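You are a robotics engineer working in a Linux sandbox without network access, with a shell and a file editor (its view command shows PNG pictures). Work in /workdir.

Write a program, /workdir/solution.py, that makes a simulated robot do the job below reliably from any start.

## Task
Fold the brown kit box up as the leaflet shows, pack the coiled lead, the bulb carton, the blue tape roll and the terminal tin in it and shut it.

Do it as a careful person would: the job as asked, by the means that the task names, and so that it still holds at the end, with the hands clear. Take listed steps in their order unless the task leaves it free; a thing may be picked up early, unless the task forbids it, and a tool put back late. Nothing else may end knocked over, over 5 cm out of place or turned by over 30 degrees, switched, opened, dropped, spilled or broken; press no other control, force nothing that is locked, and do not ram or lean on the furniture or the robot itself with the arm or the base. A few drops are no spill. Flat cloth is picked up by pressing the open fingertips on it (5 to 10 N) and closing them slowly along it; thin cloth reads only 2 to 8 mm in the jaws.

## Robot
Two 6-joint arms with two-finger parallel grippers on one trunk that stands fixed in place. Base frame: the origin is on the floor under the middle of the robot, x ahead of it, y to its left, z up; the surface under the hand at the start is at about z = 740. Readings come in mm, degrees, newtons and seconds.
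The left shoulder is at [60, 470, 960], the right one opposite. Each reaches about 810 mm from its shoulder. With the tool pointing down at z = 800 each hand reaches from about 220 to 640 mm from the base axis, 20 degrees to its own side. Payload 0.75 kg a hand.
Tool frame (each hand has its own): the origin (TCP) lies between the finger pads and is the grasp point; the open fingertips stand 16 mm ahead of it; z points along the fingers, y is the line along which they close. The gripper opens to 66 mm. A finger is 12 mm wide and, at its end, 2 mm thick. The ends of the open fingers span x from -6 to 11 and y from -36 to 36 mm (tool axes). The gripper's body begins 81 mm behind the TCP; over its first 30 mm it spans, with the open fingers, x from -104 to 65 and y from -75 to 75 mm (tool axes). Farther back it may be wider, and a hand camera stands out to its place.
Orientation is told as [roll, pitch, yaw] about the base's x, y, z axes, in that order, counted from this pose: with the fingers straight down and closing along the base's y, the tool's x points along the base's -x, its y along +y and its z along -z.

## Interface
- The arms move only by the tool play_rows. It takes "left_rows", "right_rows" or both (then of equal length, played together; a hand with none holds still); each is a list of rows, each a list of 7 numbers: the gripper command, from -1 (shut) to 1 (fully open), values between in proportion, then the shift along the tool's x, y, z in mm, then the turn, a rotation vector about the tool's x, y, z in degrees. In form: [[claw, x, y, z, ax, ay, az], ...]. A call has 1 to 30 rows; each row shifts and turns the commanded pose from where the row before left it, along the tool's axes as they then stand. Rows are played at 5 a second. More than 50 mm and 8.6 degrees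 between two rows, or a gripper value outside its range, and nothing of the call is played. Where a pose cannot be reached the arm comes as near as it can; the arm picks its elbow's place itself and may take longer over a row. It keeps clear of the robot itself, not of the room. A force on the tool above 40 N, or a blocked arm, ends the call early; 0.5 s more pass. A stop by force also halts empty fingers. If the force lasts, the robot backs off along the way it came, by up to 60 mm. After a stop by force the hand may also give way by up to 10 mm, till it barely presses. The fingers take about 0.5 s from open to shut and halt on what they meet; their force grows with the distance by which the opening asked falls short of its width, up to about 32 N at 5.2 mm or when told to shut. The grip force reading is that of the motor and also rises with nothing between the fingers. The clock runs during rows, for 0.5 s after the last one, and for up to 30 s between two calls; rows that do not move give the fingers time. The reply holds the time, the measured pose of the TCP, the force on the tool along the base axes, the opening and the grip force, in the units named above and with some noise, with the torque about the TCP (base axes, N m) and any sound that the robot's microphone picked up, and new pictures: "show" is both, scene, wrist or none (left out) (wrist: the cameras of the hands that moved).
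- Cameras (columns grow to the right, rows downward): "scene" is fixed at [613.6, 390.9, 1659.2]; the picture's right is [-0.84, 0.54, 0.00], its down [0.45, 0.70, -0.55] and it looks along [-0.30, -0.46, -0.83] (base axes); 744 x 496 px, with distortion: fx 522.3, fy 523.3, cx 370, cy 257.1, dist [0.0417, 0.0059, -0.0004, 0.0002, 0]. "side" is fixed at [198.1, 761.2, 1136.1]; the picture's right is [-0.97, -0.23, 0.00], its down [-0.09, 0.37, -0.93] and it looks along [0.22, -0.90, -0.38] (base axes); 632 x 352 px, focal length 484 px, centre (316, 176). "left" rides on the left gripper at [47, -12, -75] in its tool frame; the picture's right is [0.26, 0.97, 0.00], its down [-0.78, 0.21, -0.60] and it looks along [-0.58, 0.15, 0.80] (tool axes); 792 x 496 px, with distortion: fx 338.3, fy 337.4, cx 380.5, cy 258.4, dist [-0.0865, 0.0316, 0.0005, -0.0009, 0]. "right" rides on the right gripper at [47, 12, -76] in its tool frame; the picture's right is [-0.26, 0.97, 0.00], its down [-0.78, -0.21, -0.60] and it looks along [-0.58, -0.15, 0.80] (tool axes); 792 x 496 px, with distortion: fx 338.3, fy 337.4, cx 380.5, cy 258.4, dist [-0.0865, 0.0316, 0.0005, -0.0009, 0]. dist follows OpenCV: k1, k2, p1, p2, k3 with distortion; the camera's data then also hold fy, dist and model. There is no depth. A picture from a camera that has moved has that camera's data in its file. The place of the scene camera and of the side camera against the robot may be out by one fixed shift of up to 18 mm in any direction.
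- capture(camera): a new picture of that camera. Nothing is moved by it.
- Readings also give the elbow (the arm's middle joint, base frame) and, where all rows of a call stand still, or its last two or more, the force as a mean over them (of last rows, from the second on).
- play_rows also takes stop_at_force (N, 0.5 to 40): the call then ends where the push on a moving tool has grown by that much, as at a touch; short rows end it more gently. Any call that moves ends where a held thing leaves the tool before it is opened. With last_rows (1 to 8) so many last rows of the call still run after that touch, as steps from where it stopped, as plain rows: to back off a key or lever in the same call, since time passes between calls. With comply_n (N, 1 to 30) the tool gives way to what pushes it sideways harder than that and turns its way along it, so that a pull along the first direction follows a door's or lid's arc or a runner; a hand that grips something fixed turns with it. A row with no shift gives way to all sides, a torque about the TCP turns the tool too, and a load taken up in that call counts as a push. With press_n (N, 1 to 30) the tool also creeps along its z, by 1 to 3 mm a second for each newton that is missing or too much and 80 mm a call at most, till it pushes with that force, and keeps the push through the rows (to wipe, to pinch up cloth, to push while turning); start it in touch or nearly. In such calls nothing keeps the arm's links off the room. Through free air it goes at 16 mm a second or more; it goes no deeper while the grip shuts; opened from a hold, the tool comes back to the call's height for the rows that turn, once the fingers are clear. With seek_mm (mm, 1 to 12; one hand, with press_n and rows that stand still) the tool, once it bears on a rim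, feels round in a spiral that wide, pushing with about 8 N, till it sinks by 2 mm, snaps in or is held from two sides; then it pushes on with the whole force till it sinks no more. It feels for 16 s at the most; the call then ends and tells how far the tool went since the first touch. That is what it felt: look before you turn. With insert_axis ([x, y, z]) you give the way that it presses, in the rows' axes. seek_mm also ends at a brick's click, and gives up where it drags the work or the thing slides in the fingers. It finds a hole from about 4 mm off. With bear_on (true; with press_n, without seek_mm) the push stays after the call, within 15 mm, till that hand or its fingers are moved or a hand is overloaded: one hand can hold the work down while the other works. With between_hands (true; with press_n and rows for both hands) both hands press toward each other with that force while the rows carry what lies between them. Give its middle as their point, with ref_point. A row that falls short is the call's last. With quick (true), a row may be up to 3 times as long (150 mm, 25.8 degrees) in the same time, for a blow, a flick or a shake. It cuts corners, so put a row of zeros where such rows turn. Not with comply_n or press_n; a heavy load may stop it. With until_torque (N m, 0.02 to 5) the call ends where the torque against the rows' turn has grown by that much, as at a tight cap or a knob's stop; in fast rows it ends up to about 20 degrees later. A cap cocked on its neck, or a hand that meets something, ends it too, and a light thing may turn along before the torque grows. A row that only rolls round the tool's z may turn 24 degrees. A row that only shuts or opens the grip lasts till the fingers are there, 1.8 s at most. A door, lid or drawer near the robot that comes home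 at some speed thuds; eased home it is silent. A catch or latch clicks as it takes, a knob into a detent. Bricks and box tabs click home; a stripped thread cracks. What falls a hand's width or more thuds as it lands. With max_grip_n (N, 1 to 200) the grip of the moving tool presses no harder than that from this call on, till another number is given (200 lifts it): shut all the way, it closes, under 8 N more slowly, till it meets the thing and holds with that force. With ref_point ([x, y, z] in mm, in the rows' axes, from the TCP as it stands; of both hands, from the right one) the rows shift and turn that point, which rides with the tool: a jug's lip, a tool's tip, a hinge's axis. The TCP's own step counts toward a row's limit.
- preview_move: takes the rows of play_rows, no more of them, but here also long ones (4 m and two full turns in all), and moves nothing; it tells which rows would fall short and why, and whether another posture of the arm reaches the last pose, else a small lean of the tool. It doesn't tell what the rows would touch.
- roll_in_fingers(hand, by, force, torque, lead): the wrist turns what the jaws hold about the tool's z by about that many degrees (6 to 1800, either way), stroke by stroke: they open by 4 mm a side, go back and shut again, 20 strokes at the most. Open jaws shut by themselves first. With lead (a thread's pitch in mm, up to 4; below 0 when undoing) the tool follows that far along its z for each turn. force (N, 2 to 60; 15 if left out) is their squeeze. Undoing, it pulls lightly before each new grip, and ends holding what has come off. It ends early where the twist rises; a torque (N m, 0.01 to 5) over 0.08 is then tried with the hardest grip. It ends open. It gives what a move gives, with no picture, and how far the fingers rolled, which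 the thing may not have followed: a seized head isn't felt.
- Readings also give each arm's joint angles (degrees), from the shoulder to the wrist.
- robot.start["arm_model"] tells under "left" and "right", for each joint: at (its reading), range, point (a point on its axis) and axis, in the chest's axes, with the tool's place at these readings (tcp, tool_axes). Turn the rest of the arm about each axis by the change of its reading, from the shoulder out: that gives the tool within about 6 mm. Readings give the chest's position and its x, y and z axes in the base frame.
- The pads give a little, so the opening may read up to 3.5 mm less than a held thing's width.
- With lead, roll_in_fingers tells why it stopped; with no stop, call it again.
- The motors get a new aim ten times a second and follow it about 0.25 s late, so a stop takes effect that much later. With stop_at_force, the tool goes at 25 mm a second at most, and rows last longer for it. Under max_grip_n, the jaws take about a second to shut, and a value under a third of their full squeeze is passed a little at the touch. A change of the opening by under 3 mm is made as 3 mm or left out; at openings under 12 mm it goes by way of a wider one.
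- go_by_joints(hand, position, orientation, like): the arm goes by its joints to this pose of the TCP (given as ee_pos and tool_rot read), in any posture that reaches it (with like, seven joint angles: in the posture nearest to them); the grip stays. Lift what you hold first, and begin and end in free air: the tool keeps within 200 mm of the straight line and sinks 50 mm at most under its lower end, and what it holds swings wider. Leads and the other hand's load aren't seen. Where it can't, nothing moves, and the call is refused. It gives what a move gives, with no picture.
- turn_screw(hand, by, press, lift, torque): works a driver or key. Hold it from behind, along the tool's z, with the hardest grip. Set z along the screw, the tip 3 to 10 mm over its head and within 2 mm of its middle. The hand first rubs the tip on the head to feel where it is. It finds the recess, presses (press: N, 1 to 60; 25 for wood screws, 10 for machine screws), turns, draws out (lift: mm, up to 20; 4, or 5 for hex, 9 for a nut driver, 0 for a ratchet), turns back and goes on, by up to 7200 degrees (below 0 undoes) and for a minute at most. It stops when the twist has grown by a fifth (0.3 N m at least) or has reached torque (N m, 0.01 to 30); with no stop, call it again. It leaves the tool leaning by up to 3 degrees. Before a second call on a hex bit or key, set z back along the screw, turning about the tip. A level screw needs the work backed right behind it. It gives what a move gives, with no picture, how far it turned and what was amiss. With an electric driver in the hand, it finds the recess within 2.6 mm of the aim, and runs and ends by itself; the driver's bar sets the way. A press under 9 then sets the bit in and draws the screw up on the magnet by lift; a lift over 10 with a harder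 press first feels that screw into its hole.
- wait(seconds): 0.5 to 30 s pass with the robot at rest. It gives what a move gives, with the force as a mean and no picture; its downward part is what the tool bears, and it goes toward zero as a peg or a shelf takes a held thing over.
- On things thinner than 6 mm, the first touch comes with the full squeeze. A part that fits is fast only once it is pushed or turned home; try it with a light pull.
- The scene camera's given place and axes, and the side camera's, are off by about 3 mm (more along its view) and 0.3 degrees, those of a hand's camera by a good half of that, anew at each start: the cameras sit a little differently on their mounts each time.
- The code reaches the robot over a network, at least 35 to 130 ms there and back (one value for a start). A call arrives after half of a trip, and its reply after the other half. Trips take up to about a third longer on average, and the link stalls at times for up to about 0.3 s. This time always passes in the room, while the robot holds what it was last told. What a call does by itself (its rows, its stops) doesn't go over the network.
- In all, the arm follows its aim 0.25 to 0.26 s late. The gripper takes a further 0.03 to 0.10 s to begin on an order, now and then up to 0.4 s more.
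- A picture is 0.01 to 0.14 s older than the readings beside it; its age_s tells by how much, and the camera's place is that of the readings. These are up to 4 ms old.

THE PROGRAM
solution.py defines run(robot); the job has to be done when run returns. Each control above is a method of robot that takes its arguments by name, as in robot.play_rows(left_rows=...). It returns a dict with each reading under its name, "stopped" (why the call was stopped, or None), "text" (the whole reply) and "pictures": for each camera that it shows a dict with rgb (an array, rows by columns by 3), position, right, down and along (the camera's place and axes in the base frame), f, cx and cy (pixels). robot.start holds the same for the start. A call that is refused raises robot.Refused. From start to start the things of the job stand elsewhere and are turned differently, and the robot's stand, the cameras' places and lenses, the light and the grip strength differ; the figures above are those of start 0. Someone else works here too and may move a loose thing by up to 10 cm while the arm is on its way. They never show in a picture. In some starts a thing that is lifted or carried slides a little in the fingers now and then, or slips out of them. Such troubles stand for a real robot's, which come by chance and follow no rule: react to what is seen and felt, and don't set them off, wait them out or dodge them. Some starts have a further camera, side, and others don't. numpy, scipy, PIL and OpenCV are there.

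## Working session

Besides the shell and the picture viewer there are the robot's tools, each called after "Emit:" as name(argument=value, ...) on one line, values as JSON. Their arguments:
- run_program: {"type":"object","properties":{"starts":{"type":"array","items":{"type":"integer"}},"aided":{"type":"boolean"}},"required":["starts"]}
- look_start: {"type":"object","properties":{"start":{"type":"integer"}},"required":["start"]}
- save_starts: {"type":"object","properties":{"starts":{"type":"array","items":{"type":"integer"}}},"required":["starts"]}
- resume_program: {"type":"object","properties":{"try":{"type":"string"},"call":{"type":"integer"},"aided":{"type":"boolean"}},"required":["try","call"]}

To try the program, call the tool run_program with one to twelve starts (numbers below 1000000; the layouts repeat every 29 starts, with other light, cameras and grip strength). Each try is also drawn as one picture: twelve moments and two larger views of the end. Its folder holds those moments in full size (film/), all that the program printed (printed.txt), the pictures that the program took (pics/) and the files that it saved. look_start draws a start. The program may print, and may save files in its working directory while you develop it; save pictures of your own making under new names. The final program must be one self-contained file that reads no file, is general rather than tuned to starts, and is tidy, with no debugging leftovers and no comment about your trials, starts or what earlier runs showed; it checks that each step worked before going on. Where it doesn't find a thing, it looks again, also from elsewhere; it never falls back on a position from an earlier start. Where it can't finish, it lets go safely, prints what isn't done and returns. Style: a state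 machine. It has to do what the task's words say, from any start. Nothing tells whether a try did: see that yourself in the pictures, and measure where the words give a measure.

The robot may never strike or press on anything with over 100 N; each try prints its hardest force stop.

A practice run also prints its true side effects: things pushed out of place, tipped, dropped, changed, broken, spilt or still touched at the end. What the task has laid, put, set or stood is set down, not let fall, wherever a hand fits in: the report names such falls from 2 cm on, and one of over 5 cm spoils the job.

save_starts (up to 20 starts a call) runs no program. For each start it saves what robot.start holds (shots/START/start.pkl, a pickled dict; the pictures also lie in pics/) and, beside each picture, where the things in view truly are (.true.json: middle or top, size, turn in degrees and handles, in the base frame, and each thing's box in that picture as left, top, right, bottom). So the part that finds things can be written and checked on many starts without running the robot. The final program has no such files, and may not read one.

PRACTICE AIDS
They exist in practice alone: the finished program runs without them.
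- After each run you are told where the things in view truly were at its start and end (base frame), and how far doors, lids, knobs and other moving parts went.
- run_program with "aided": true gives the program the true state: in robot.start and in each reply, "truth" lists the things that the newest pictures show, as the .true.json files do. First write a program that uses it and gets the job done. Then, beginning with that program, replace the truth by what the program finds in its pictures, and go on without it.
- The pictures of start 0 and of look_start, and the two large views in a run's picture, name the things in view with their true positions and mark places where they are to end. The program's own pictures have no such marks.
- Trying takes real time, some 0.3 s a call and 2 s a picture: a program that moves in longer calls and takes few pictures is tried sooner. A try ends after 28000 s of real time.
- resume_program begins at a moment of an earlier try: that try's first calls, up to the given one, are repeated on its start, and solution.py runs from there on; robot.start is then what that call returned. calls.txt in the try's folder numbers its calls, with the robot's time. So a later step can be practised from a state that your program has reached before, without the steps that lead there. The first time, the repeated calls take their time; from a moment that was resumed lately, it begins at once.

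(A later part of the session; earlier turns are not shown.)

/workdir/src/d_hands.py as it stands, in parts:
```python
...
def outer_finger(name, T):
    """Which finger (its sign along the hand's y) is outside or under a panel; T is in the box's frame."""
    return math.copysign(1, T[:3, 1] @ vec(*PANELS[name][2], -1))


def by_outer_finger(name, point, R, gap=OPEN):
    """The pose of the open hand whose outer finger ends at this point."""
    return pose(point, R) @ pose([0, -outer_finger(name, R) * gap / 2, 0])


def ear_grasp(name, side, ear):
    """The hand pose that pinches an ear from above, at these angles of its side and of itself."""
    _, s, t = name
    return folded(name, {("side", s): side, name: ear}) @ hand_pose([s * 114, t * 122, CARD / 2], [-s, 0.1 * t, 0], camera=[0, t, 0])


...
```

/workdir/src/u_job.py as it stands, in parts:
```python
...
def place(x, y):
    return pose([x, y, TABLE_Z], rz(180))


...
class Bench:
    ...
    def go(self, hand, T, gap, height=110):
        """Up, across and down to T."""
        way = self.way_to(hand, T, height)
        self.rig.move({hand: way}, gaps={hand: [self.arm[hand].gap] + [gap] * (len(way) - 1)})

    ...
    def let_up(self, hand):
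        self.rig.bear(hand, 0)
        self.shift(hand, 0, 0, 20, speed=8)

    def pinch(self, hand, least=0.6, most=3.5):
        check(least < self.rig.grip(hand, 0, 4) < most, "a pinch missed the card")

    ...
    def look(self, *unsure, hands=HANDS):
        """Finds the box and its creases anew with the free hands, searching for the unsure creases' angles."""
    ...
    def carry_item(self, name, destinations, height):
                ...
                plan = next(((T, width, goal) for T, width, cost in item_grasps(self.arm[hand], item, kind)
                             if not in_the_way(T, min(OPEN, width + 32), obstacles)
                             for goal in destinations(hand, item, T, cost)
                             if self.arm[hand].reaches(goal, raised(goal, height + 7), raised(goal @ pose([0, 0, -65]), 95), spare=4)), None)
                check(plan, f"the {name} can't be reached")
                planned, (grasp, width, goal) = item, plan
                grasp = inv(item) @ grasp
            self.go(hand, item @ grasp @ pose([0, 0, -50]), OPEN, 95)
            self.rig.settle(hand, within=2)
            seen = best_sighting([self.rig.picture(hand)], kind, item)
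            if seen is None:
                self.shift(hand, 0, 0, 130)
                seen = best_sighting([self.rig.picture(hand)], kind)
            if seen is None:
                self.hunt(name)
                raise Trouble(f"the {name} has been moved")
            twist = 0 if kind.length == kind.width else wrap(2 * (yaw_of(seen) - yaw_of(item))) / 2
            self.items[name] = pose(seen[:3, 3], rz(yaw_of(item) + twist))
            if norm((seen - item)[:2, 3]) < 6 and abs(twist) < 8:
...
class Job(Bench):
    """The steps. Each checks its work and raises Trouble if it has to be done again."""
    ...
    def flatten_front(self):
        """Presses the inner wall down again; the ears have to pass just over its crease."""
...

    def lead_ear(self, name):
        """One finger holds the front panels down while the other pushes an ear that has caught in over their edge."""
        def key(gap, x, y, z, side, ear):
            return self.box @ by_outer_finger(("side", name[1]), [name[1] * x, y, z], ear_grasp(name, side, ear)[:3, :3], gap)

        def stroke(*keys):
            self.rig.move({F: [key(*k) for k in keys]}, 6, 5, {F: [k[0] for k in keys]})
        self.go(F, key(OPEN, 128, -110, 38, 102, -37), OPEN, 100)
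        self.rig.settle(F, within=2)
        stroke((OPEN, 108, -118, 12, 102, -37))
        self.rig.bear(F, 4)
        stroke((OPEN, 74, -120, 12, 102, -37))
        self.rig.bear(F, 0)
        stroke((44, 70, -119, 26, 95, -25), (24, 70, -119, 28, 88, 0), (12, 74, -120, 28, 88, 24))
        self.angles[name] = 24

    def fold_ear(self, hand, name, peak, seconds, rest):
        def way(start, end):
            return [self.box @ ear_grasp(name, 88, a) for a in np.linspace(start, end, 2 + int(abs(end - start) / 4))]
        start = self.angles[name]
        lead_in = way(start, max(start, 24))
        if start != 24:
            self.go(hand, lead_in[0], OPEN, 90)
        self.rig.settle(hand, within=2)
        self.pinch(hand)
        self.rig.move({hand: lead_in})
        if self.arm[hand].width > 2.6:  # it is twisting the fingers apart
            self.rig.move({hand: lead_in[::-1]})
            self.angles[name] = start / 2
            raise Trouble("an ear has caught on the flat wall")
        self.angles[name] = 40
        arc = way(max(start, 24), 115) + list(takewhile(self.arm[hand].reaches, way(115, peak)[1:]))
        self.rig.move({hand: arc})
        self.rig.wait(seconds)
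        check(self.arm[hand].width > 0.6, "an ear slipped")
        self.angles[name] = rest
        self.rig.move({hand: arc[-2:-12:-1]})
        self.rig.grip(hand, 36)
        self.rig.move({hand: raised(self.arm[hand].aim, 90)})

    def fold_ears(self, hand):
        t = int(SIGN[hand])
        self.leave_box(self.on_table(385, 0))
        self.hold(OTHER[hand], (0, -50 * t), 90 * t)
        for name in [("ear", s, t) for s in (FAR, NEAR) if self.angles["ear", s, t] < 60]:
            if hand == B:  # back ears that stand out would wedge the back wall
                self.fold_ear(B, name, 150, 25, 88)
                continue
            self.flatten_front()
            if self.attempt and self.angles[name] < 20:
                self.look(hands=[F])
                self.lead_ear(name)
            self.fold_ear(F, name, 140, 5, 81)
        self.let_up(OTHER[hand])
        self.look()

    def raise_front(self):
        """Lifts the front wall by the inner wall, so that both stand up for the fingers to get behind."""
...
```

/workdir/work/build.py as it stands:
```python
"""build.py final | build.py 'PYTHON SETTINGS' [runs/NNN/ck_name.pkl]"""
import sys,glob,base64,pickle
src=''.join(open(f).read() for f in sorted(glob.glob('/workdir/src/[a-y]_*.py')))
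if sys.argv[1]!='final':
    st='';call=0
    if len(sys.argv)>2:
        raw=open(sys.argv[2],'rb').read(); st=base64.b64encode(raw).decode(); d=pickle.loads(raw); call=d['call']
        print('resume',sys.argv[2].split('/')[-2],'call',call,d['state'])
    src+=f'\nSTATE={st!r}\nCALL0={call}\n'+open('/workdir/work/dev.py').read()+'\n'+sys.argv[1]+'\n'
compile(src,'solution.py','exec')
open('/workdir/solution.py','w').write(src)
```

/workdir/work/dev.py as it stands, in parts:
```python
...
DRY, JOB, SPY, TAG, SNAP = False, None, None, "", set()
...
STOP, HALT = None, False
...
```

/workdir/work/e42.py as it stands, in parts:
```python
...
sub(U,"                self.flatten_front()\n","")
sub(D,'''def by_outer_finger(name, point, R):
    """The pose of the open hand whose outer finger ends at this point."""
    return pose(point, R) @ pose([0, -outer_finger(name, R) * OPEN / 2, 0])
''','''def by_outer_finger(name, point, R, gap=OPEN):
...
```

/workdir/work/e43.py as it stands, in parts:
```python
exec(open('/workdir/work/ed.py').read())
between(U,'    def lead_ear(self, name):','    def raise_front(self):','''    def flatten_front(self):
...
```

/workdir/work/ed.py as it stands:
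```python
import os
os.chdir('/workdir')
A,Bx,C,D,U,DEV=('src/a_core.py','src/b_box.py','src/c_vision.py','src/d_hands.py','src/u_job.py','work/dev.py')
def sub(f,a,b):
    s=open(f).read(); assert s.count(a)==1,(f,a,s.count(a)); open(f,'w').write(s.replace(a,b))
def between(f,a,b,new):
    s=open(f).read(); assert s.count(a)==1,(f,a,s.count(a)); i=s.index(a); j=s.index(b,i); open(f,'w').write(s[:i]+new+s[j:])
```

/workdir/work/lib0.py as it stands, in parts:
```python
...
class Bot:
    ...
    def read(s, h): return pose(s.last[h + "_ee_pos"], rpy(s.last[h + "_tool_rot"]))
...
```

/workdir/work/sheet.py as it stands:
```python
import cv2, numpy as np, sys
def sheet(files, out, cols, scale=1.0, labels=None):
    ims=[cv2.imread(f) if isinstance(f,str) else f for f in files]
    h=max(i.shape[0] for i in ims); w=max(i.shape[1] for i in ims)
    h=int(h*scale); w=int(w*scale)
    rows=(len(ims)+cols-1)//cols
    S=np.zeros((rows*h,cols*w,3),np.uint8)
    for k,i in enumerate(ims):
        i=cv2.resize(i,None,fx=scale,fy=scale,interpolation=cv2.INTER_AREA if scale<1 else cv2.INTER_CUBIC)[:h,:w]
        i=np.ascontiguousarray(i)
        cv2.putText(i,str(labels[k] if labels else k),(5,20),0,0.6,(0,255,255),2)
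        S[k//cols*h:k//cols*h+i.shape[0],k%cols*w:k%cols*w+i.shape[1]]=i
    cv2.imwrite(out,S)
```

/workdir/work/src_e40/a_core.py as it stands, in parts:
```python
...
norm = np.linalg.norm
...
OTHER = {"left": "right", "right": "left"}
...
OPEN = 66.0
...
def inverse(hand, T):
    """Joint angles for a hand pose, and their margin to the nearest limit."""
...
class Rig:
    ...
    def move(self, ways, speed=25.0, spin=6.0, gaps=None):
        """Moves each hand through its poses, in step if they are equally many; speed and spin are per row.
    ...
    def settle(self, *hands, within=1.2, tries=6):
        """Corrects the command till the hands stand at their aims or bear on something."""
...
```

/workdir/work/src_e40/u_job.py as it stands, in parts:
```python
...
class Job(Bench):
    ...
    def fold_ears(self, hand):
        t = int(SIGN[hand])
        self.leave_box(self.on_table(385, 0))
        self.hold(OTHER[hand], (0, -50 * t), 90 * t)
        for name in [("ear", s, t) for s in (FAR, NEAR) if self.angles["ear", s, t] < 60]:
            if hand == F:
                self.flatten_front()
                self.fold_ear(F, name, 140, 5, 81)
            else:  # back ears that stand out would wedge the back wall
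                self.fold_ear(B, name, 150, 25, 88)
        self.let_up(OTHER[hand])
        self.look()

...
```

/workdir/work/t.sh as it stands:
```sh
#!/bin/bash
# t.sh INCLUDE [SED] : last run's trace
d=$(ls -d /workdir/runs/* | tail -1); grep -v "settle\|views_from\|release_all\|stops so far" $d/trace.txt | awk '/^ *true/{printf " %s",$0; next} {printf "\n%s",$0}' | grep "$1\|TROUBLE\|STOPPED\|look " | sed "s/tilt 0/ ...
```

```bash
cd /workdir; bash work/t.sh "lead_ear\|fold_ear\|\[09" | head -70
```

```text
[09 @208 409s] fold the front ears in
 209 fold_ears.hold.go | B [ 0.7 47.9 18.2] m[ 0.7 -2.1 1.7] w0.0
 213 fold_ears.hold | B [-1. 49.8 4.1] m[-1. -0.2 2.6] w0.0
 214 fold_ears.hold.bear | B [-1.9 49.1 3.7] m[-1.9 -0.9 2.2] w0.0
 215 fold_ears.flatten_front.go | F [ -1.2 -143.9 34.2] m[-1.2 2.2 2.6] w0.0
 216 fold_ears.flatten_front | F [ -1.8 -167.5 3.5] m[-1.8 2.6 3.9] w0.0
 217 fold_ears.flatten_front.bear | F [ -1.9 -167.8 2.1] m[-1.9 2.3 2.5] w0.0
 219 fold_ears.flatten_front.let_up.bear | F [ -1.7 -168.1 2.4] m[-1.7 2.1 2.9] w0.0
 220 fold_ears.flatten_front.let_up.shift | F [ -2.8 -166.1 23.4] m[-2.8 4.1 3.9] w0.0
 221 fold_ears.fold_ear.go | F [-104.8 -117.1 30.1] m[-1.6 1.4 2.2] w66.1
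 223 fold_ears.fold_ear.pinch.grip | F [-104.4 -119.8 26.9] m[-1.2 -1.2 -1. ] w1.4
 224 fold_ears.fold_ear | F [ -72.5 -123.9 27.5] m[-1.3 -5.3 -1.5] w1.7
 225 fold_ears.fold_ear | F [-67.2 -60.6 26.5] m[-7.1 -6.5 -2.9] w1.4
 226 fold_ears.fold_ear | F [-69.2 -59.1 26.5] m[-7.3 -6.7 -2.9] w1.4
 228 fold_ears.fold_ear | F [-55.2 -80.2 28.4] m[-6.3 -6.6 -1.4] w1.4
 229 fold_ears.fold_ear.grip | F [-51.6 -76.2 32.8] m[-2.7 -2.5 3. ] w36.4
 230 fold_ears.fold_ear | F [-52.6 -74.1 91.8] m[-3.8 -0.4 1.8] w36.4
 231 fold_ears.flatten_front.go | F [ -1.3 -145. 35. ] m[-1.3 1.1 3.4] w0.0
 232 fold_ears.flatten_front | F [ -2.7 -168.8 3.3] m[-2.7 1.3 3.7] w0.0
 233 fold_ears.flatten_front.bear | F [ -2.7 -168.8 1.9] m[-2.7 1.3 2.3] w0.0
 235 fold_ears.flatten_front.let_up.bear | F [ -2.8 -168.8 1.9] m[-2.8 1.3 2.3] w0.0
 236 fold_ears.flatten_front.let_up.shift | F [ -4.5 -167.1 24.5] m[-4.5 3. 5. ] w0.0
 237 fold_ears.fold_ear.go | F [ 101.3 -118.8 30.7] m[-2. -0.2 2.8] w66.1
 239 fold_ears.fold_ear.pinch.grip | F [ 101.3 -119.3 27.1] m[-1.9 -0.7 -0.8] w1.4
 240 fold_ears.fold_ear | F [ 65.9 -125.8 28.1] m[-5.3 -7.2 -0.9] w5.3
 241 fold_ears.fold_ear | F [ 96.7 -121.3 30. ] m[-6.5 -2.7 2. ] w1.4
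 TROUBLE 241 an ear has caught on the flat wall ['<lambda>', 'fold_ears']
 look 250: moved [-1.4 -6.1 1.1] err [ 2.2 0.3 -0.5] ['372/0.004'] | Sf=86 Sn=87 EfF=81 EnF=-13 EfB=-38 EnB=-14 front=5 top=15
[09_1 @250 503s] fold the front ears in
 251 fold_ears.hold.go | B [-0.4 47.2 18.6] m[-0.4 -2.8 2.1] w0.0
 256 fold_ears.hold | B [-1. 48.6 4. ] m[-1. -1.4 2.5] w0.0
 257 fold_ears.hold.bear | B [-1.8 47.7 3.9] m[-1.8 -2.3 2.4] w0.0
 258 fold_ears.flatten_front.go | F [ -0.5 -145.2 35.2] m[-0.5 0.9 3.6] w0.0
 259 fold_ears.flatten_front | F [ -1.6 -169. 3.6] m[-1.6 1.2 4. ] w0.0
 260 fold_ears.flatten_front.bear | F [ -1.5 -169.3 1.7] m[-1.5 0.8 2.2] w0.0
 262 fold_ears.flatten_front.let_up.bear | F [ -1.6 -169.3 1.7] m[-1.6 0.8 2.2] w0.0
 263 fold_ears.flatten_front.let_up.shift | F [ -1.5 -167.8 23.2] m[-1.5 2.3 3.6] w0.0
 look 265: moved [-1.2 -1.1 -0.1] err [ 3.1 1.1 -0.5] ['186/0.004'] | Sf=86 Sn=87 EfF=81 EnF=-13 EfB=-38 EnB=-14 front=4 top=15
 266 fold_ears.lead_ear.go | F [ 99.6 -128.8 35.7] m[-2.7 1. 3.2] w66.1
 268 fold_ears.lead_ear.stroke | F [ 87.5 -135.4 8.8] m[5.2 2.5 2.2] w65.5
 269 fold_ears.lead_ear.bear | F [ 87.3 -135.4 8.7] m[5. 2.5 2.1] w65.2
 270 fold_ears.lead_ear.stroke | F [ 62.7 -133.8 8.6] m[14.4 6.1 2.1] w65.0
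 271 fold_ears.lead_ear.bear | F [ 62.3 -133.9 8.6] m[14. 6. 2.1] w65.0
 272 fold_ears.lead_ear.stroke | F [ 67.6 -118.1 29.6] m[-0.9 -0.6 1.4] w11.8
 273 fold_ears.fold_ear.pinch.grip | F [ 68.5 -118.9 29.5] m[ 0. -1.4 1.3] w6.2
 TROUBLE 273 a pinch missed the card ['<lambda>', 'fold_ears', 'fold_ear', 'pinch']
 look 282: moved [ 38.2 23.4 -26.8] err [-0.8 -0. 0.7] ['173/0.015'] | Sf=82 Sn=88 EfF=81 EnF=-9 EfB=-38 EnB=-14 front=5 top=15
[09_2 @282 563s] fold the front ears in
 look 286: moved [ 3.2 0.8 -1. ] err [ 2.4 0.8 -0.3] ['312/0.007'] | Sf=82 Sn=88 EfF=81 EnF=-9 EfB=-38 EnB=-14 front=5 top=15
 287 fold_ears.leave_box.carry_box.slide_box.drag.go | F [ -0.9 -150.9 16.7] m[-0.9 -0.9 3.2] w0.0
 288 fold_ears.leave_box.carry_box.slide_box.drag.go | B [ -0.4 166.3 16.2] m[-0.4 -3.7 2.7] w0.0
 290 fold_ears.leave_box.carry_box.slide_box.drag | F [ -1. -151.3 3.3] m[-1. -1.3 1.8] w0.0 | B [ 0.4 169.5 2.4] m[ 0.4 -0.5 0.9] w0.0
 291 fold_ears.leave_box.carry_box.slide_box.drag.bear | F [ -1.4 -151.3 2.2] m[-1.4 -1.3 0.7] w0.0
 292 fold_ears.leave_box.carry_box.slide_box.drag.bear | B [ 0.7 169.8 1.4] m[ 0.7 -0.2 -0.1] w0.0
 STOPPED 293 stopped in row 11 (right hand): the force on the tool passed its limit at 40 N (the readings are from after the stop); the commanded pose is now the measured one
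 293 fold_ears.leave_box.carry_box.slide_box.drag | F [ 18.9 -165.3 3.9] m[0. 0. 0.] w0.0 | B [-41.4 147.9 2. ] m[0. 0. 0.] w0.0
 TROUBLE 293 stopped in row 11 (right hand): the force on the tool passed its limit at 40 N (the readings are from after the stop); the commanded pose is now the measured one ['<lambda>', 'f
 look 303: moved [-11.3 -25. 9.4] err [2.5 0.7 0.1] ['360/0.006'] | Sf=83 Sn=88 EfF=81 EnF=-9 EfB=-36 EnB=-13 front=5 top=14
[09_3 @303 594s] fold the front ears in
 look 307: moved [ 0.1 -0.1 -0. ] err [2.6 0.6 0.1] ['335/0.008'] | Sf=83? Sn=88 EfF=81 EnF=-9 EfB=-36 EnB=-13 front=5 top=14
 308 fold_ears.leave_box.carry_box.slide_box.drag.go | F [ -1.2 -149.5 13.5] m[-1.2 0.5 0. ] w0.0
 309 fold_ears.leave_box.carry_box.slide_box.drag.go | B [ 0.8 171.7 14.5] m[0.8 1.7 1. ] w0.0
 312 fold_ears.leave_box.carry_box.slide_box.drag | F [ -1.4 -150.3 2.3] m[-1.4 -0.3 0.8] w0.0 | B [ -0.7 167.3 1.8] m[-0.7 -2.7 0.3] w0.0
 313 fold_ears.leave_box.carry_box.slide_box.drag.bear | F [ -1.5 -150.3 2. ] m[-1.5 -0.3 0.5] w0.0
 314 fold_ears.leave_box.carry_box.slide_box.drag.bear | B [ -0.9 166.9 1.5] m[-0.9 -3.1 -0. ] w0.0
 315 fold_ears.leave_box.carry_box.slide_box.drag | F [ 21.4 -151.1 2.3] m[-5.2 -6.9 0.8] w0.0 | B [-62.3 153.8 1.8] m[16. -4.3 0.3] w0.0
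 316 fold_ears.leave_box.carry_box.slide_box.drag.bear | F [ 23.5 -149.1 2.9] m[-3.2 -4.9 1.4] w0.0
 317 fold_ears.leave_box.carry_box.slide_box.drag.bear | B [-70.7 153.7 2.1] m[ 7.6 -4.4 0.6] w0.0
 318 fold_ears.leave_box.carry_box.slide_box.drag | F [ 26.2 -145.3 30.2] m[-0.4 -1. -1.3] w0.0 | B [-76.4 156.9 31.6] m[ 1.9 -1.2 0.1] w0.0
 look 322: moved [-2.1 -6. -3.2] err [ 2.5 -0.5 0. ] ['346/0.010'] | Sf=83 Sn=88 EfF=81 EnF=-9 EfB=-36 EnB=-13 front=5 top=14
```

```bash
cd /workdir; cat > work/e44.py <<'EOF'
exec(open('/workdir/work/ed.py').read())
between(U,'    def lead_ear(self, name):','        self.rig.settle(hand, within=2)\n        self.pinch(hand)\n        self.rig.move({hand: lead_in})','''    def fold_ear(self, hand, name, peak, seconds, rest):
        def way(*keys):
            return [self.box @ ear_grasp(name, *key) for a, b in zip(keys, keys[1:])
                    for key in np.linspace(a, b, 2 + int(norm(np.subtract(a, b)) / 4))[1:]]
        start = self.angles[name]
        lead_in = way((88, start), (88, max(start, 24)))
        if self.attempt and start < 0:  # with its side leaning inward, the ear comes down on the flat wall from above
            lead_in = way((88, start), (125, start), (125, 4), (105, 9), (88, 24))
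        self.go(hand, self.box @ ear_grasp(name, 88, start), OPEN, 90)
''')
sub(U,'''        arc = way(max(start, 24), 115) + list(takewhile(self.arm[hand].reaches, way(115, peak)[1:]))''','''        arc = way((88, max(start, 24)), (88, 115)) + list(takewhile(self.arm[hand].reaches, way((88, 115), (88, peak))))''')
between(U,'            if hand == B:  # back ears that stand out','        self.let_up(OTHER[hand])\n        self.look()\n\n    def raise_front','''            if hand == F:
                self.flatten_front()
                self.fold_ear(F, name, 140, 5, 81)
            else:  # back ears that stand out would wedge the back wall
                self.fold_ear(B, name, 150, 25, 88)
''')
sub(D,'def by_outer_finger(name, point, R, gap=OPEN):','def by_outer_finger(name, point, R):')
sub(D,'-outer_finger(name, R) * gap / 2','-outer_finger(name, R) * OPEN / 2')
EOF
python3 work/e44.py; python3 work/build.py 'STOP="fold the back ears in"; SNAP={"fold_ear"}' runs/067_start100/ck_09_1.pkl
```

```text
resume 067_start100 call 250 fold the front ears in
```

Emit:
resume_program(try="067_start100", call=250, aided=true)

```text
start 100: the program ran to its end; ended at 778 s after 123 calls; force stops 0; side effects: none; picture: runs/068_start100/film.png
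truly, at the start (base frame, mm): brown kit box middle [369.0, -23.0, 741.0], turned 164.0 degrees; coiled lead middle [321.0, 221.0, 750.0], turned -133.0 degrees; brown kit box inside top [368.0, -24.0, 742.0], turned 164.0 degrees; bulb carton middle [486.0, 324.0, 754.0], turned -127.0 degrees; blue tape roll middle [628.0, 218.0, 749.0], turned 144.0 degrees; terminal tin middle [506.0, -420.0, 750.0], turned -24.0 degrees; brown kit box right back ear middle [230.0, -99.0, 741.0], turned to 0.0 degrees (shut 90.0, open 0.0); brown kit box back wall middle [338.0, -131.0, 741.0], turned to -0.0 degrees (shut 90.0, open 0.0); brown kit box right side middle [260.0, 8.0, 741.0], turned to -0.0 degrees (shut 90.0, open 0.0); brown kit box inner wall middle [415.0, 140.0, 741.0], turned to -0.0 degrees (shut 90.0, open 0.0); brown kit box wall top middle [408.0, 113.0, 741.0], turned to -0.0 degrees (shut 90.0, open 0.0); brown kit box right lid wing middle [208.0, -209.0, 741.0], turned to 0.0 degrees (shut 90.0, open 0.0); brown kit box front wall middle [400.0, 85.0, 741.0], turned to -0.0 degrees (shut 90.0, open 0.0); brown kit box right front ear middle [292.0, 116.0, 741.0], turned to -0.0 degrees (shut 90.0, open 0.0); brown kit box lid middle [308.0, -234.0, 741.0], turned to -0.0 degrees (shut 90.0, open 0.0); brown kit box left back ear middle [446.0, -161.0, 741.0], turned to 0.0 degrees (shut 90.0, open 0.0)
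truly, at the end (base frame, mm): brown kit box middle [395.0, 16.0, 741.0], turned 178.0 degrees; coiled lead middle [353.0, 410.0, 750.0], turned -100.0 degrees; brown kit box inside top [395.0, 14.0, 743.0], turned 178.0 degrees; bulb carton middle [442.0, 392.0, 754.0], turned -120.0 degrees; blue tape roll middle [628.0, 218.0, 749.0], turned 144.0 degrees; terminal tin middle [524.0, -418.0, 750.0], turned -24.0 degrees; brown kit box lid flap middle [381.0, -306.0, 741.0], turned to 0.0 degrees (shut 90.0, open 0.0); brown kit box lid middle [386.0, -203.0, 741.0], turned to 0.0 degrees (shut 90.0, open 0.0); brown kit box right lid wing middle [283.0, -203.0, 741.0], turned to 0.0 degrees (shut 90.0, open 0.0); brown kit box inner wall middle [402.0, 184.0, 756.0], turned to -1.4 degrees (shut 90.0, open 0.0); brown kit box left lid wing middle [488.0, -211.0, 742.0], turned to 1.0 degrees (shut 90.0, open 0.0); brown kit box right front ear middle [311.0, 131.0, 767.0], turned to -4.1 degrees (shut 90.0, open 0.0); brown kit box wall top middle [401.0, 156.0, 747.0], turned to 15.4 degrees (shut 90.0, open 0.0); brown kit box front wall middle [400.0, 128.0, 743.0], turned to 4.9 degrees (shut 90.0, open 0.0); brown kit box right back ear middle [297.0, -91.0, 767.0], turned to -13.3 degrees (shut 90.0, open 0.0); brown kit box left front ear middle [458.0, 101.0, 769.0], turned to 80.9 degrees (shut 90.0, open 0.0)
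truly, parts that move: brown kit box right back ear turns from 90 (shut) to 0 (open) degrees: 0 at the start, -13.6 to 0 on the way, -13.3 at the end; brown kit box back wall turns from 90 (shut) to 0 (open) degrees: -0 at the start, -0.1 to 1.2 on the way, -0 at the end; brown kit box right side turns from 90 (shut) to 0 (open) degrees: -0 at the start, -0 to 91.8 on the way, 88.4 at the end; brown kit box inner wall turns from 90 (shut) to 0 (open) degrees: -0 at the start, -3.7 to 0.6 on the way, -1.4 at the end; brown kit box wall top turns from 90 (shut) to 0 (open) degrees: -0 at the start, -0 to 42.7 on the way, 15.4 at the end; brown kit box right lid wing turns from 90 (shut) to 0 (open) degrees: 0 at the start, 0 to 0.1 on the way, 0 at the end; brown kit box front wall turns from 90 (shut) to 0 (open) degrees: -0 at the start, -0.1 to 6.8 on the way, 4.9 at the end; brown kit box right front ear turns from 90 (shut) to 0 (open) degrees: -0 at the start, -25.2 to 1.5 on the way, -4.1 at the end
fold the front ears in: an ear has caught on the flat wall
fold the front ears in: an ear has caught on the flat wall
fold the front ears in: an ear has caught on the flat wall
fold the front ears in: an ear has caught on the flat wall
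Not done: fold the front ears in; fold the back ears in; roll the front wall in; raise the far wing; raise the near wing; raise the flap; stand the wings up; pack the coiled lead; pack the bulb carton; pack the blue tape roll; pack the terminal tin; lift the lid; shut the box
```

```bash
cd /workdir; bash work/t.sh "fold_ears.fold_ear\|\[09" | head -30; ls runs/068_start100/v | head -20
```

```text
 look 256: moved [ 0.5 0.2 -0. ] err [ 2.7 0.5 -0.5] ['393/0.006'] | Sf=86? Sn=87? EfF=81 EnF=-13 EfB=-38 EnB=-14 front=5 top=15
[09_1 @256 508s] fold the front ears in
 271 fold_ears.fold_ear.go | F [ 94.4 -121.3 31.2] m[-1. -0.1 3. ] w66.1 true [-4.8 -2.4 0.5] Sf=86 Sn=87 EfF=81 EnF=-13 EfB=-38 EnB=-14 front=5 top=15
 274 fold_ears.fold_ear.pinch.grip | F [ 94. -121.1 27.6] m[-1.4 0.1 -0.6] w1.4 true [-4.8 -2.4 0.5] Sf=86 Sn=87 EfF=81 EnF=-12 EfB=-38 EnB=-14 front=5 top=15
 276 fold_ears.fold_ear | F [ 65.9 -125.2 28.6] m[-5.3 -6.6 -0.4] w4.5 true [-12.7 0.9 -4.5] Sf=86 Sn=87 EfF=81 EfB=-38 EnB=-14 top=15
 278 fold_ears.fold_ear | F [ 85.1 -123.1 31.4] m[-8.5 -2. 2.7] w1.4 true [-7.8 -2.3 -2.5] tilt 1 Sf=86 Sn=92 EfF=81 EnF=-15 EfB=-38 EnB=-14 front=4 top=15
 TROUBLE 279 an ear has caught on the flat wall ['<lambda>', 'fold_ears']
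 look 288: moved [-1.2 -2. -1.3] err [2.6 0.5 0.3] ['362/0.005'] | Sf=86 Sn=88 EfF=81 EnF=-9 EfB=-38 EnB=-13 front=5 top=15
[09_2 @288 570s] fold the front ears in
 299 fold_ears.fold_ear.go | F [ 88.3 -122.1 32.2] m[-3. -0.3 3.9] w66.1 true [-3.6 -1.5 0.7] Sf=86 Sn=88 EfF=81 EnF=-8 EfB=-38 EnB=-13 front=4 top=15
 302 fold_ears.fold_ear.pinch.grip | F [ 90.5 -122.9 26.8] m[-0.8 -1.1 -1.5] w1.4 true [-3.6 -1.5 0.7] Sf=86 Sn=87 EfF=81 EnF=-7 EfB=-38 EnB=-13 front=4 top=15
 304 fold_ears.fold_ear | F [ 66.5 -125.8 27.8] m[-4.8 -7.2 -1.2] w4.5 true [-12.5 1.7 -4.3] Sf=86 Sn=87 EfF=81 EfB=-38 EnB=-13 top=15
 306 fold_ears.fold_ear | F [ 81.1 -124.1 31.2] m[-8.4 -2.3 2.6] w1.4 true [-8.6 -1.4 -2.3] tilt 1 Sf=86 Sn=92 EfF=81 EnF=-9 EfB=-38 EnB=-13 front=4 top=15
 TROUBLE 307 an ear has caught on the flat wall ['<lambda>', 'fold_ears']
 look 316: moved [-3.2 -1.4 -0.7] err [ 2.4 0. -0.4] ['346/0.006'] | Sf=86 Sn=88 EfF=81 EnF=-6 EfB=-38 EnB=-13 front=5 top=15
[09_3 @316 632s] fold the front ears in
 327 fold_ears.fold_ear.go | F [ 87.6 -122.5 32.8] m[-1.6 -0.6 4.4] w66.1 true [-5.5 -3. 0.4] Sf=86 Sn=88 EfF=81 EnF=-6 EfB=-38 EnB=-13 front=5 top=15
 330 fold_ears.fold_ear.pinch.grip | F [ 87.7 -122.2 28.1] m[-1.5 -0.3 -0.3] w1.4 true [-5.5 -4. 0.4] Sf=86 Sn=87 EfF=81 EnF=-4 EfB=-38 EnB=-13 front=5 top=15
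 332 fold_ears.fold_ear | F [ 66.4 -125.2 29.7] m[-4.8 -6.6 0.7] w4.5 true [-13.4 0.1 -4.6] Sf=86 Sn=87 EfF=81 EfB=-38 EnB=-13 top=15
 334 fold_ears.fold_ear | F [ 79.7 -123.9 32. ] m[-7.7 -1.9 3.5] w1.4 true [-7.5 -3. -1.6] tilt 1 Sf=86 Sn=91 EfF=81 EnF=-6 EfB=-38 EnB=-13 front=4 top=15
 TROUBLE 335 an ear has caught on the flat wall ['<lambda>', 'fold_ears']
 look 344: moved [-2.7 -3.5 -1.1] err [ 2.7 -0.5 -0.5] ['363/0.005'] | Sf=86 Sn=88 EfF=81 EnF=-4 EfB=-38 EnB=-13 front=5 top=15
[09_4 @344 699s] fold the front ears in
 358 fold_ears.fold_ear.go | F [ 86.2 -122.2 32.5] m[-2.1 -0.2 4. ] w65.8 true [-3.7 -1.6 0.5] Sf=86 Sn=88 EfF=81 EnF=-4 EfB=-38 EnB=-13 front=4 top=15
 361 fold_ears.fold_ear.pinch.grip | F [ 88.1 -122.5 27.2] m[-0.1 -0.6 -1.3] w1.4 true [-3.7 -1.6 0.5] Sf=86 Sn=88 EfF=81 EnF=-3 EfB=-38 EnB=-13 front=4 top=15
 363 fold_ears.fold_ear | F [ 67.7 -125.9 28.9] m[-3.5 -7.3 -0.2] w4.5 true [-11.7 1.4 -4.5] Sf=86 Sn=87 EfF=81 EfB=-38 EnB=-13 top=15
 365 fold_ears.fold_ear | F [ 79.1 -124.6 31.4] m[-7.3 -2.6 2.9] w1.4 true [-6.7 -1.6 -2.5] tilt 1 Sf=86 Sn=91 EfF=81 EnF=-5 EfB=-38 EnB=-13 front=4 top=15
 TROUBLE 366 an ear has caught on the flat wall ['<lambda>', 'fold_ears']
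0254_recover-look_left.jpg
0254_recover-look_left.pkl
0256_recover-look_right.jpg
0256_recover-look_right.pkl
0271_snap-go_left.jpg
0274_snap-grip_left.jpg
0276_snap-fold_ear_left.jpg
0278_snap-fold_ear_left.jpg
0286_recover-look_left.jpg
0286_recover-look_left.pkl
0288_recover-look_right.jpg
0288_recover-look_right.pkl
0299_snap-go_left.jpg
0302_snap-grip_left.jpg
0304_snap-fold_ear_left.jpg
0306_snap-fold_ear_left.jpg
0314_recover-look_left.jpg
0314_recover-look_left.pkl
0316_recover-look_right.jpg
0316_recover-look_right.pkl
```

```bash
cd /workdir; cat > /tmp/set.py <<'EOF'
STOP="fold the back ears in"; SNAP={"probe"}; HALT=True
def probe(self, hand, name, peak, seconds, rest):
    start = self.angles[name]
    self.go(hand, self.box @ ear_grasp(name, 88, start), OPEN, 90)
    self.rig.settle(hand, within=2)
    self.pinch(hand)
    for key in [(105,start),(125,start),(135,start),(135,3),(135,10),(120,12),(105,15),(88,24),(88,40)]:
        self.rig.move({hand: self.box @ ear_grasp(name, *key)}, 8, 3)
    raise SystemExit
Job.fold_ear = probe
EOF
python3 work/build.py "$(cat /tmp/set.py)" runs/067_start100/ck_09_1.pkl
```

```text
resume 067_start100 call 250 fold the front ears in
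```

Emit:
resume_program(try="067_start100", call=250, aided=true)

```text
start 100: the program ran to its end; ended at 559 s after 42 calls; force stops 0; side effects: kit box is still touched; kit box right front ear is still touched; picture: runs/069_start100/film.png
truly, at the start (base frame, mm): brown kit box middle [369.0, -23.0, 741.0], turned 164.0 degrees; coiled lead middle [321.0, 221.0, 750.0], turned -133.0 degrees; brown kit box inside top [368.0, -24.0, 742.0], turned 164.0 degrees; bulb carton middle [486.0, 324.0, 754.0], turned -127.0 degrees; blue tape roll middle [628.0, 218.0, 749.0], turned 144.0 degrees; terminal tin middle [506.0, -420.0, 750.0], turned -24.0 degrees; brown kit box right back ear middle [230.0, -99.0, 741.0], turned to 0.0 degrees (shut 90.0, open 0.0); brown kit box back wall middle [338.0, -131.0, 741.0], turned to -0.0 degrees (shut 90.0, open 0.0); brown kit box right side middle [260.0, 8.0, 741.0], turned to -0.0 degrees (shut 90.0, open 0.0); brown kit box inner wall middle [415.0, 140.0, 741.0], turned to -0.0 degrees (shut 90.0, open 0.0); brown kit box wall top middle [408.0, 113.0, 741.0], turned to -0.0 degrees (shut 90.0, open 0.0); brown kit box right lid wing middle [208.0, -209.0, 741.0], turned to 0.0 degrees (shut 90.0, open 0.0); brown kit box front wall middle [400.0, 85.0, 741.0], turned to -0.0 degrees (shut 90.0, open 0.0); brown kit box right front ear middle [292.0, 116.0, 741.0], turned to -0.0 degrees (shut 90.0, open 0.0); brown kit box lid middle [308.0, -234.0, 741.0], turned to -0.0 degrees (shut 90.0, open 0.0); brown kit box left back ear middle [446.0, -161.0, 741.0], turned to 0.0 degrees (shut 90.0, open 0.0)
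truly, at the end (base frame, mm): brown kit box middle [391.0, 9.0, 742.0], turned -178.0 degrees; coiled lead middle [353.0, 410.0, 750.0], turned -100.0 degrees; brown kit box inside top [391.0, 7.0, 743.0], turned -178.0 degrees; bulb carton middle [442.0, 392.0, 754.0], turned -120.0 degrees; blue tape roll middle [628.0, 218.0, 749.0], turned 144.0 degrees; terminal tin middle [524.0, -418.0, 750.0], turned -24.0 degrees; brown kit box right front ear middle [318.0, 112.0, 771.0], turned to 38.0 degrees (shut 90.0, open 0.0); brown kit box back wall middle [394.0, -103.0, 741.0], turned to 0.7 degrees (shut 90.0, open 0.0); brown kit box front wall middle [388.0, 121.0, 745.0], turned to 2.8 degrees (shut 90.0, open 0.0); brown kit box wall top middle [387.0, 150.0, 747.0], turned to 15.0 degrees (shut 90.0, open 0.0); brown kit box inner wall middle [386.0, 177.0, 756.0], turned to -1.3 degrees (shut 90.0, open 0.0); brown kit box right side middle [303.0, 6.0, 768.0], turned to 85.9 degrees (shut 90.0, open 0.0); brown kit box left side middle [479.0, 11.0, 768.0], turned to 85.9 degrees (shut 90.0, open 0.0); brown kit box right back ear middle [300.0, -105.0, 766.0], turned to -13.4 degrees (shut 90.0, open 0.0); brown kit box left back ear middle [500.0, -93.0, 766.0], turned to -38.3 degrees (shut 90.0, open 0.0); brown kit box left front ear middle [448.0, 97.0, 771.0], turned to 81.3 degrees (shut 90.0, open 0.0)
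truly, parts that move: brown kit box right back ear turns from 90 (shut) to 0 (open) degrees: 0 at the start, -13.5 to 0 on the way, -13.4 at the end; brown kit box back wall turns from 90 (shut) to 0 (open) degrees: -0 at the start, -0 to 0.8 on the way, 0.7 at the end; brown kit box right side turns from 90 (shut) to 0 (open) degrees: -0 at the start, -0 to 136.2 on the way, 85.9 at the end; brown kit box inner wall turns from 90 (shut) to 0 (open) degrees: -0 at the start, -2.3 to -0 on the way, -1.3 at the end; brown kit box wall top turns from 90 (shut) to 0 (open) degrees: -0 at the start, -0 to 15.3 on the way, 15 at the end; brown kit box right lid wing turns from 90 (shut) to 0 (open) degrees: 0 at the start, 0 to 0.1 on the way, 0.1 at the end; brown kit box front wall turns from 90 (shut) to 0 (open) degrees: -0 at the start, -2.6 to 5.2 on the way, 2.8 at the end; brown kit box right front ear turns from 90 (shut) to 0 (open) degrees: -0 at the start, -13 to 38 on the way, 38 at the end
```

```bash
cd /workdir; bash work/t.sh "probe" 's/EfB=[-0-9]*//; s/EnB=[-0-9]*//; s/EfF=81//; s/Sf=8.//'| head -30
```

```text
 look 256: moved [ 0.5 0.1 -0. ] err [ 2.7 0.4 -0.5] ['386/0.005'] | ? Sn=87? EnF=-13 front=5 top=15
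 270 fold_ears.probe.go | F [ 93.3 -120.9 31.5] m[-2.1 0.2 3.3] w66.1 true [-3.7 -1.4 0.5] Sn=87 EnF=-13 front=5 top=15
 273 fold_ears.probe.pinch.grip | F [ 94.6 -122.8 25.9] m[-0.8 -1.7 -2.3] w1.4 true [-3.7 -1.4 0.5] Sn=87 EnF=-12 front=5 top=15
 275 fold_ears.probe | F [ 86.4 -122.9 28.3] m[-0.5 -1.8 -1.3] w1.4 true [-3.7 -1.4 0.5] Sn=105 EnF=-12 front=5 top=15
 277 fold_ears.probe | F [ 76.5 -123.2 26.4] m[-0.5 -2. -1.8] w1.4 true [-3.7 -1.4 0.5] Sn=125 EnF=-12 front=5 top=15
 279 fold_ears.probe | F [ 71.7 -123.1 25. ] m[-0.7 -2. -1.2] w1.4 true [-4.7 -1.3 0.5] Sn=135 EnF=-12 front=5 top=15
 281 fold_ears.probe | F [ 65.3 -124.1 19.2] m[ 0.1 -2.1 0.3] w1.4 true [-4.7 -0.3 -0.5] Sn=135 EfF=94 top=15
 283 fold_ears.probe | F [ 62.6 -123.7 18.5] m[ 0.8 -2.3 3. ] w2.8 true [-5.7 -0.3 -0.5] Sn=136 EfF=103 top=12
 285 fold_ears.probe | F [ 63.3 -123.1 23. ] m[-2. -1.9 2.3] w2.0 true [-6.6 0.8 -0.5] tilt 1 Sn=119 EnF=6 front=-3 top=4
 287 fold_ears.probe | F [ 65.1 -122.3 25.7] m[-4.1 -1.7 0.8] w1.4 true [-6.7 -0.2 -0.5] tilt 1 Sn=103 EnF=13 top=13
 289 fold_ears.probe | F [ 66.4 -120.3 29.8] m[-4.8 -1.7 0.8] w1.4 true [-6.7 -0.2 -0.5] tilt 1 Sn=86 EnF=22 front=3 top=15
 291 fold_ears.probe | F [ 57.1 -114.5 30.2] m[-4.8 -1.8 0.9] w1.4 true [-6.7 -0.2 -0.5] tilt 1 Sn=86 EnF=38 front=3 top=15
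```

```bash
cd /workdir; cat > work/e45.py <<'EOF'
exec(open('/workdir/work/ed.py').read())
sub(U,'''        if self.attempt and start < 0:  # with its side leaning inward, the ear comes down on the flat wall from above
            lead_in = way((88, start), (125, start), (125, 4), (105, 9), (88, 24))
''','''        if self.attempt and hand == F and start < 0:  # with its side leaning inward, the ear comes down on the flat wall from above
            lead_in = way((88, start), (135, start), (135, 10), (120, 12), (105, 15), (88, 24))
''')
sub(U,'''        self.rig.move({hand: lead_in})
        if self.arm[hand].width > 2.6:  # it is twisting the fingers apart
            self.rig.move({hand: lead_in[::-1]})
''','''        self.rig.move({hand: lead_in})
        if self.arm[hand].width > 2.6:  # it is twisting the fingers apart
            self.rig.move({hand: way((88, 24), (88, start))})
''')
EOF
python3 work/e45.py; python3 work/build.py 'STOP="raise the far wing"' runs/067_start100/ck_09_1.pkl
cd work; cat > /tmp/x.py <<'EOF'
exec(open('/workdir/work/env.py').read())
for x in (365,385,405):
  for y in (-20,20):
    print(x,y,[round(min(inverse(F,place(x,y)@ear_grasp(("ear",s,-1),*k))[1] for k in [(88,-24),(110,-24),(135,-24),(135,10),(120,12)]),1) for s in (-1,1)])
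EOF
PYTHONPATH=$PYTHONPATH:. python3 /tmp/x.py
```

```text
resume 067_start100 call 250 fold the front ears in
365 -20 [np.float64(14.2), np.float64(9.0)]
365 20 [np.float64(20.6), np.float64(14.6)]
385 -20 [np.float64(10.0), np.float64(5.5)]
385 20 [np.float64(17.2), np.float64(11.7)]
405 -20 [np.float64(4.0), np.float64(0.9)]
405 20 [np.float64(13.3), np.float64(8.4)]
```

Emit:
resume_program(try="067_start100", call=250, aided=true)

```text
start 100: the program ran to its end; ended at 781 s after 101 calls; force stops 0; side effects: none; picture: runs/070_start100/film.png
truly, at the start (base frame, mm): brown kit box middle [369.0, -23.0, 741.0], turned 164.0 degrees; coiled lead middle [321.0, 221.0, 750.0], turned -133.0 degrees; brown kit box inside top [368.0, -24.0, 742.0], turned 164.0 degrees; bulb carton middle [486.0, 324.0, 754.0], turned -127.0 degrees; blue tape roll middle [628.0, 218.0, 749.0], turned 144.0 degrees; terminal tin middle [506.0, -420.0, 750.0], turned -24.0 degrees; brown kit box right back ear middle [230.0, -99.0, 741.0], turned to 0.0 degrees (shut 90.0, open 0.0); brown kit box back wall middle [338.0, -131.0, 741.0], turned to -0.0 degrees (shut 90.0, open 0.0); brown kit box right side middle [260.0, 8.0, 741.0], turned to -0.0 degrees (shut 90.0, open 0.0); brown kit box inner wall middle [415.0, 140.0, 741.0], turned to -0.0 degrees (shut 90.0, open 0.0); brown kit box wall top middle [408.0, 113.0, 741.0], turned to -0.0 degrees (shut 90.0, open 0.0); brown kit box right lid wing middle [208.0, -209.0, 741.0], turned to 0.0 degrees (shut 90.0, open 0.0); brown kit box front wall middle [400.0, 85.0, 741.0], turned to -0.0 degrees (shut 90.0, open 0.0); brown kit box right front ear middle [292.0, 116.0, 741.0], turned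 to -0.0 degrees (shut 90.0, open 0.0); brown kit box lid middle [308.0, -234.0, 741.0], turned to -0.0 degrees (shut 90.0, open 0.0); brown kit box left back ear middle [446.0, -161.0, 741.0], turned to 0.0 degrees (shut 90.0, open 0.0)
truly, at the end (base frame, mm): brown kit box middle [398.0, 13.0, 741.0], turned -180.0 degrees; coiled lead middle [353.0, 410.0, 750.0], turned -100.0 degrees; brown kit box inside top [398.0, 12.0, 742.0], turned -180.0 degrees; bulb carton middle [442.0, 392.0, 754.0], turned -120.0 degrees; blue tape roll middle [628.0, 218.0, 749.0], turned 144.0 degrees; terminal tin middle [524.0, -418.0, 750.0], turned -24.0 degrees; brown kit box wall top middle [397.0, 96.0, 794.0], turned to 82.6 degrees (shut 90.0, open 0.0); brown kit box right front ear middle [340.0, 96.0, 767.0], turned to 89.6 degrees (shut 90.0, open 0.0); brown kit box front wall middle [397.0, 99.0, 768.0], turned to 89.5 degrees (shut 90.0, open 0.0); brown kit box inner wall middle [397.0, 93.0, 769.0], turned to 96.5 degrees (shut 90.0, open 0.0); brown kit box right back ear middle [340.0, -72.0, 767.0], turned to 85.2 degrees (shut 90.0, open 0.0); brown kit box left front ear middle [454.0, 96.0, 767.0], turned to 89.6 degrees (shut 90.0, open 0.0); brown kit box left back ear middle [456.0, -71.0, 767.0], turned to 87.6 degrees (shut 90.0, open 0.0); brown kit box back wall middle [398.0, -99.0, 741.0], turned to -0.0 degrees (shut 90.0, open 0.0); brown kit box lid middle [399.0, -207.0, 741.0], turned to 0.0 degrees (shut 90.0, open 0.0); brown kit box right lid wing middle [296.0, -211.0, 741.0], turned to 0.1 degrees (shut 90.0, open 0.0)
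truly, parts that move: brown kit box right back ear turns from 90 (shut) to 0 (open) degrees: 0 at the start, -23.7 to 142.9 on the way, 85.2 at the end; brown kit box back wall turns from 90 (shut) to 0 (open) degrees: -0 at the start, -0.4 to 1 on the way, -0 at the end; brown kit box right side turns from 90 (shut) to 0 (open) degrees: -0 at the start, -0 to 90.5 on the way, 89.9 at the end; brown kit box inner wall turns from 90 (shut) to 0 (open) degrees: -0 at the start, -2.1 to 108.9 on the way, 96.5 at the end; brown kit box wall top turns from 90 (shut) to 0 (open) degrees: -0 at the start, -0 to 100 on the way, 82.6 at the end; brown kit box right lid wing turns from 90 (shut) to 0 (open) degrees: 0 at the start, 0 to 0.1 on the way, 0.1 at the end; brown kit box front wall turns from 90 (shut) to 0 (open) degrees: -0 at the start, -0.1 to 90.7 on the way, 89.5 at the end; brown kit box right front ear turns from 90 (shut) to 0 (open) degrees: -0 at the start, -13 to 139.3 on the way, 89.6 at the end
```

```bash
cd /workdir; cat runs/070*/dev.txt | cut -c1-200
```

```text
   look 256: moved [ 0.5  0.2 -0. ] err [ 2.7  0.4 -0.5] ['385/0.006'] | Sf=86? Sn=87? EfF=81 EnF=-13 EfB=-38 EnB=-14 front=5 top=15
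[09_1 @256 508s] fold the front ears in
   look 282: moved [-5.1 -2.8 -1.2] err [1.8 0.6 0.3] ['363/0.005'] | Sf=86 Sn=86 EfF=81 EnF=81 EfB=-38 EnB=-13 front=5 top=15
[10 @282 578s] fold the back ears in
   look 313: moved [-2.9  2.7 -1.1] err [2.7 0.2 0.2] ['348/0.006'] | Sf=86 Sn=88 EfF=81 EnF=81 EfB=88 EnB=85 front=5 top=15
[11 @313 694s] roll the front wall in
   STOPPED 334 stopped in row 3 (left hand): the held thing left the tool; the commanded pose is now the measured one
   TEXT 342 heard: click, click
   look 351: moved [-2.2 -2.9  0.1] err [3.5 1.3 0.3] ['334/0.008'] | Sf=90 Sn=90 EfF=90 EnF=90 EfB=88 EnB=85 front=90 top=83 inner=96
```

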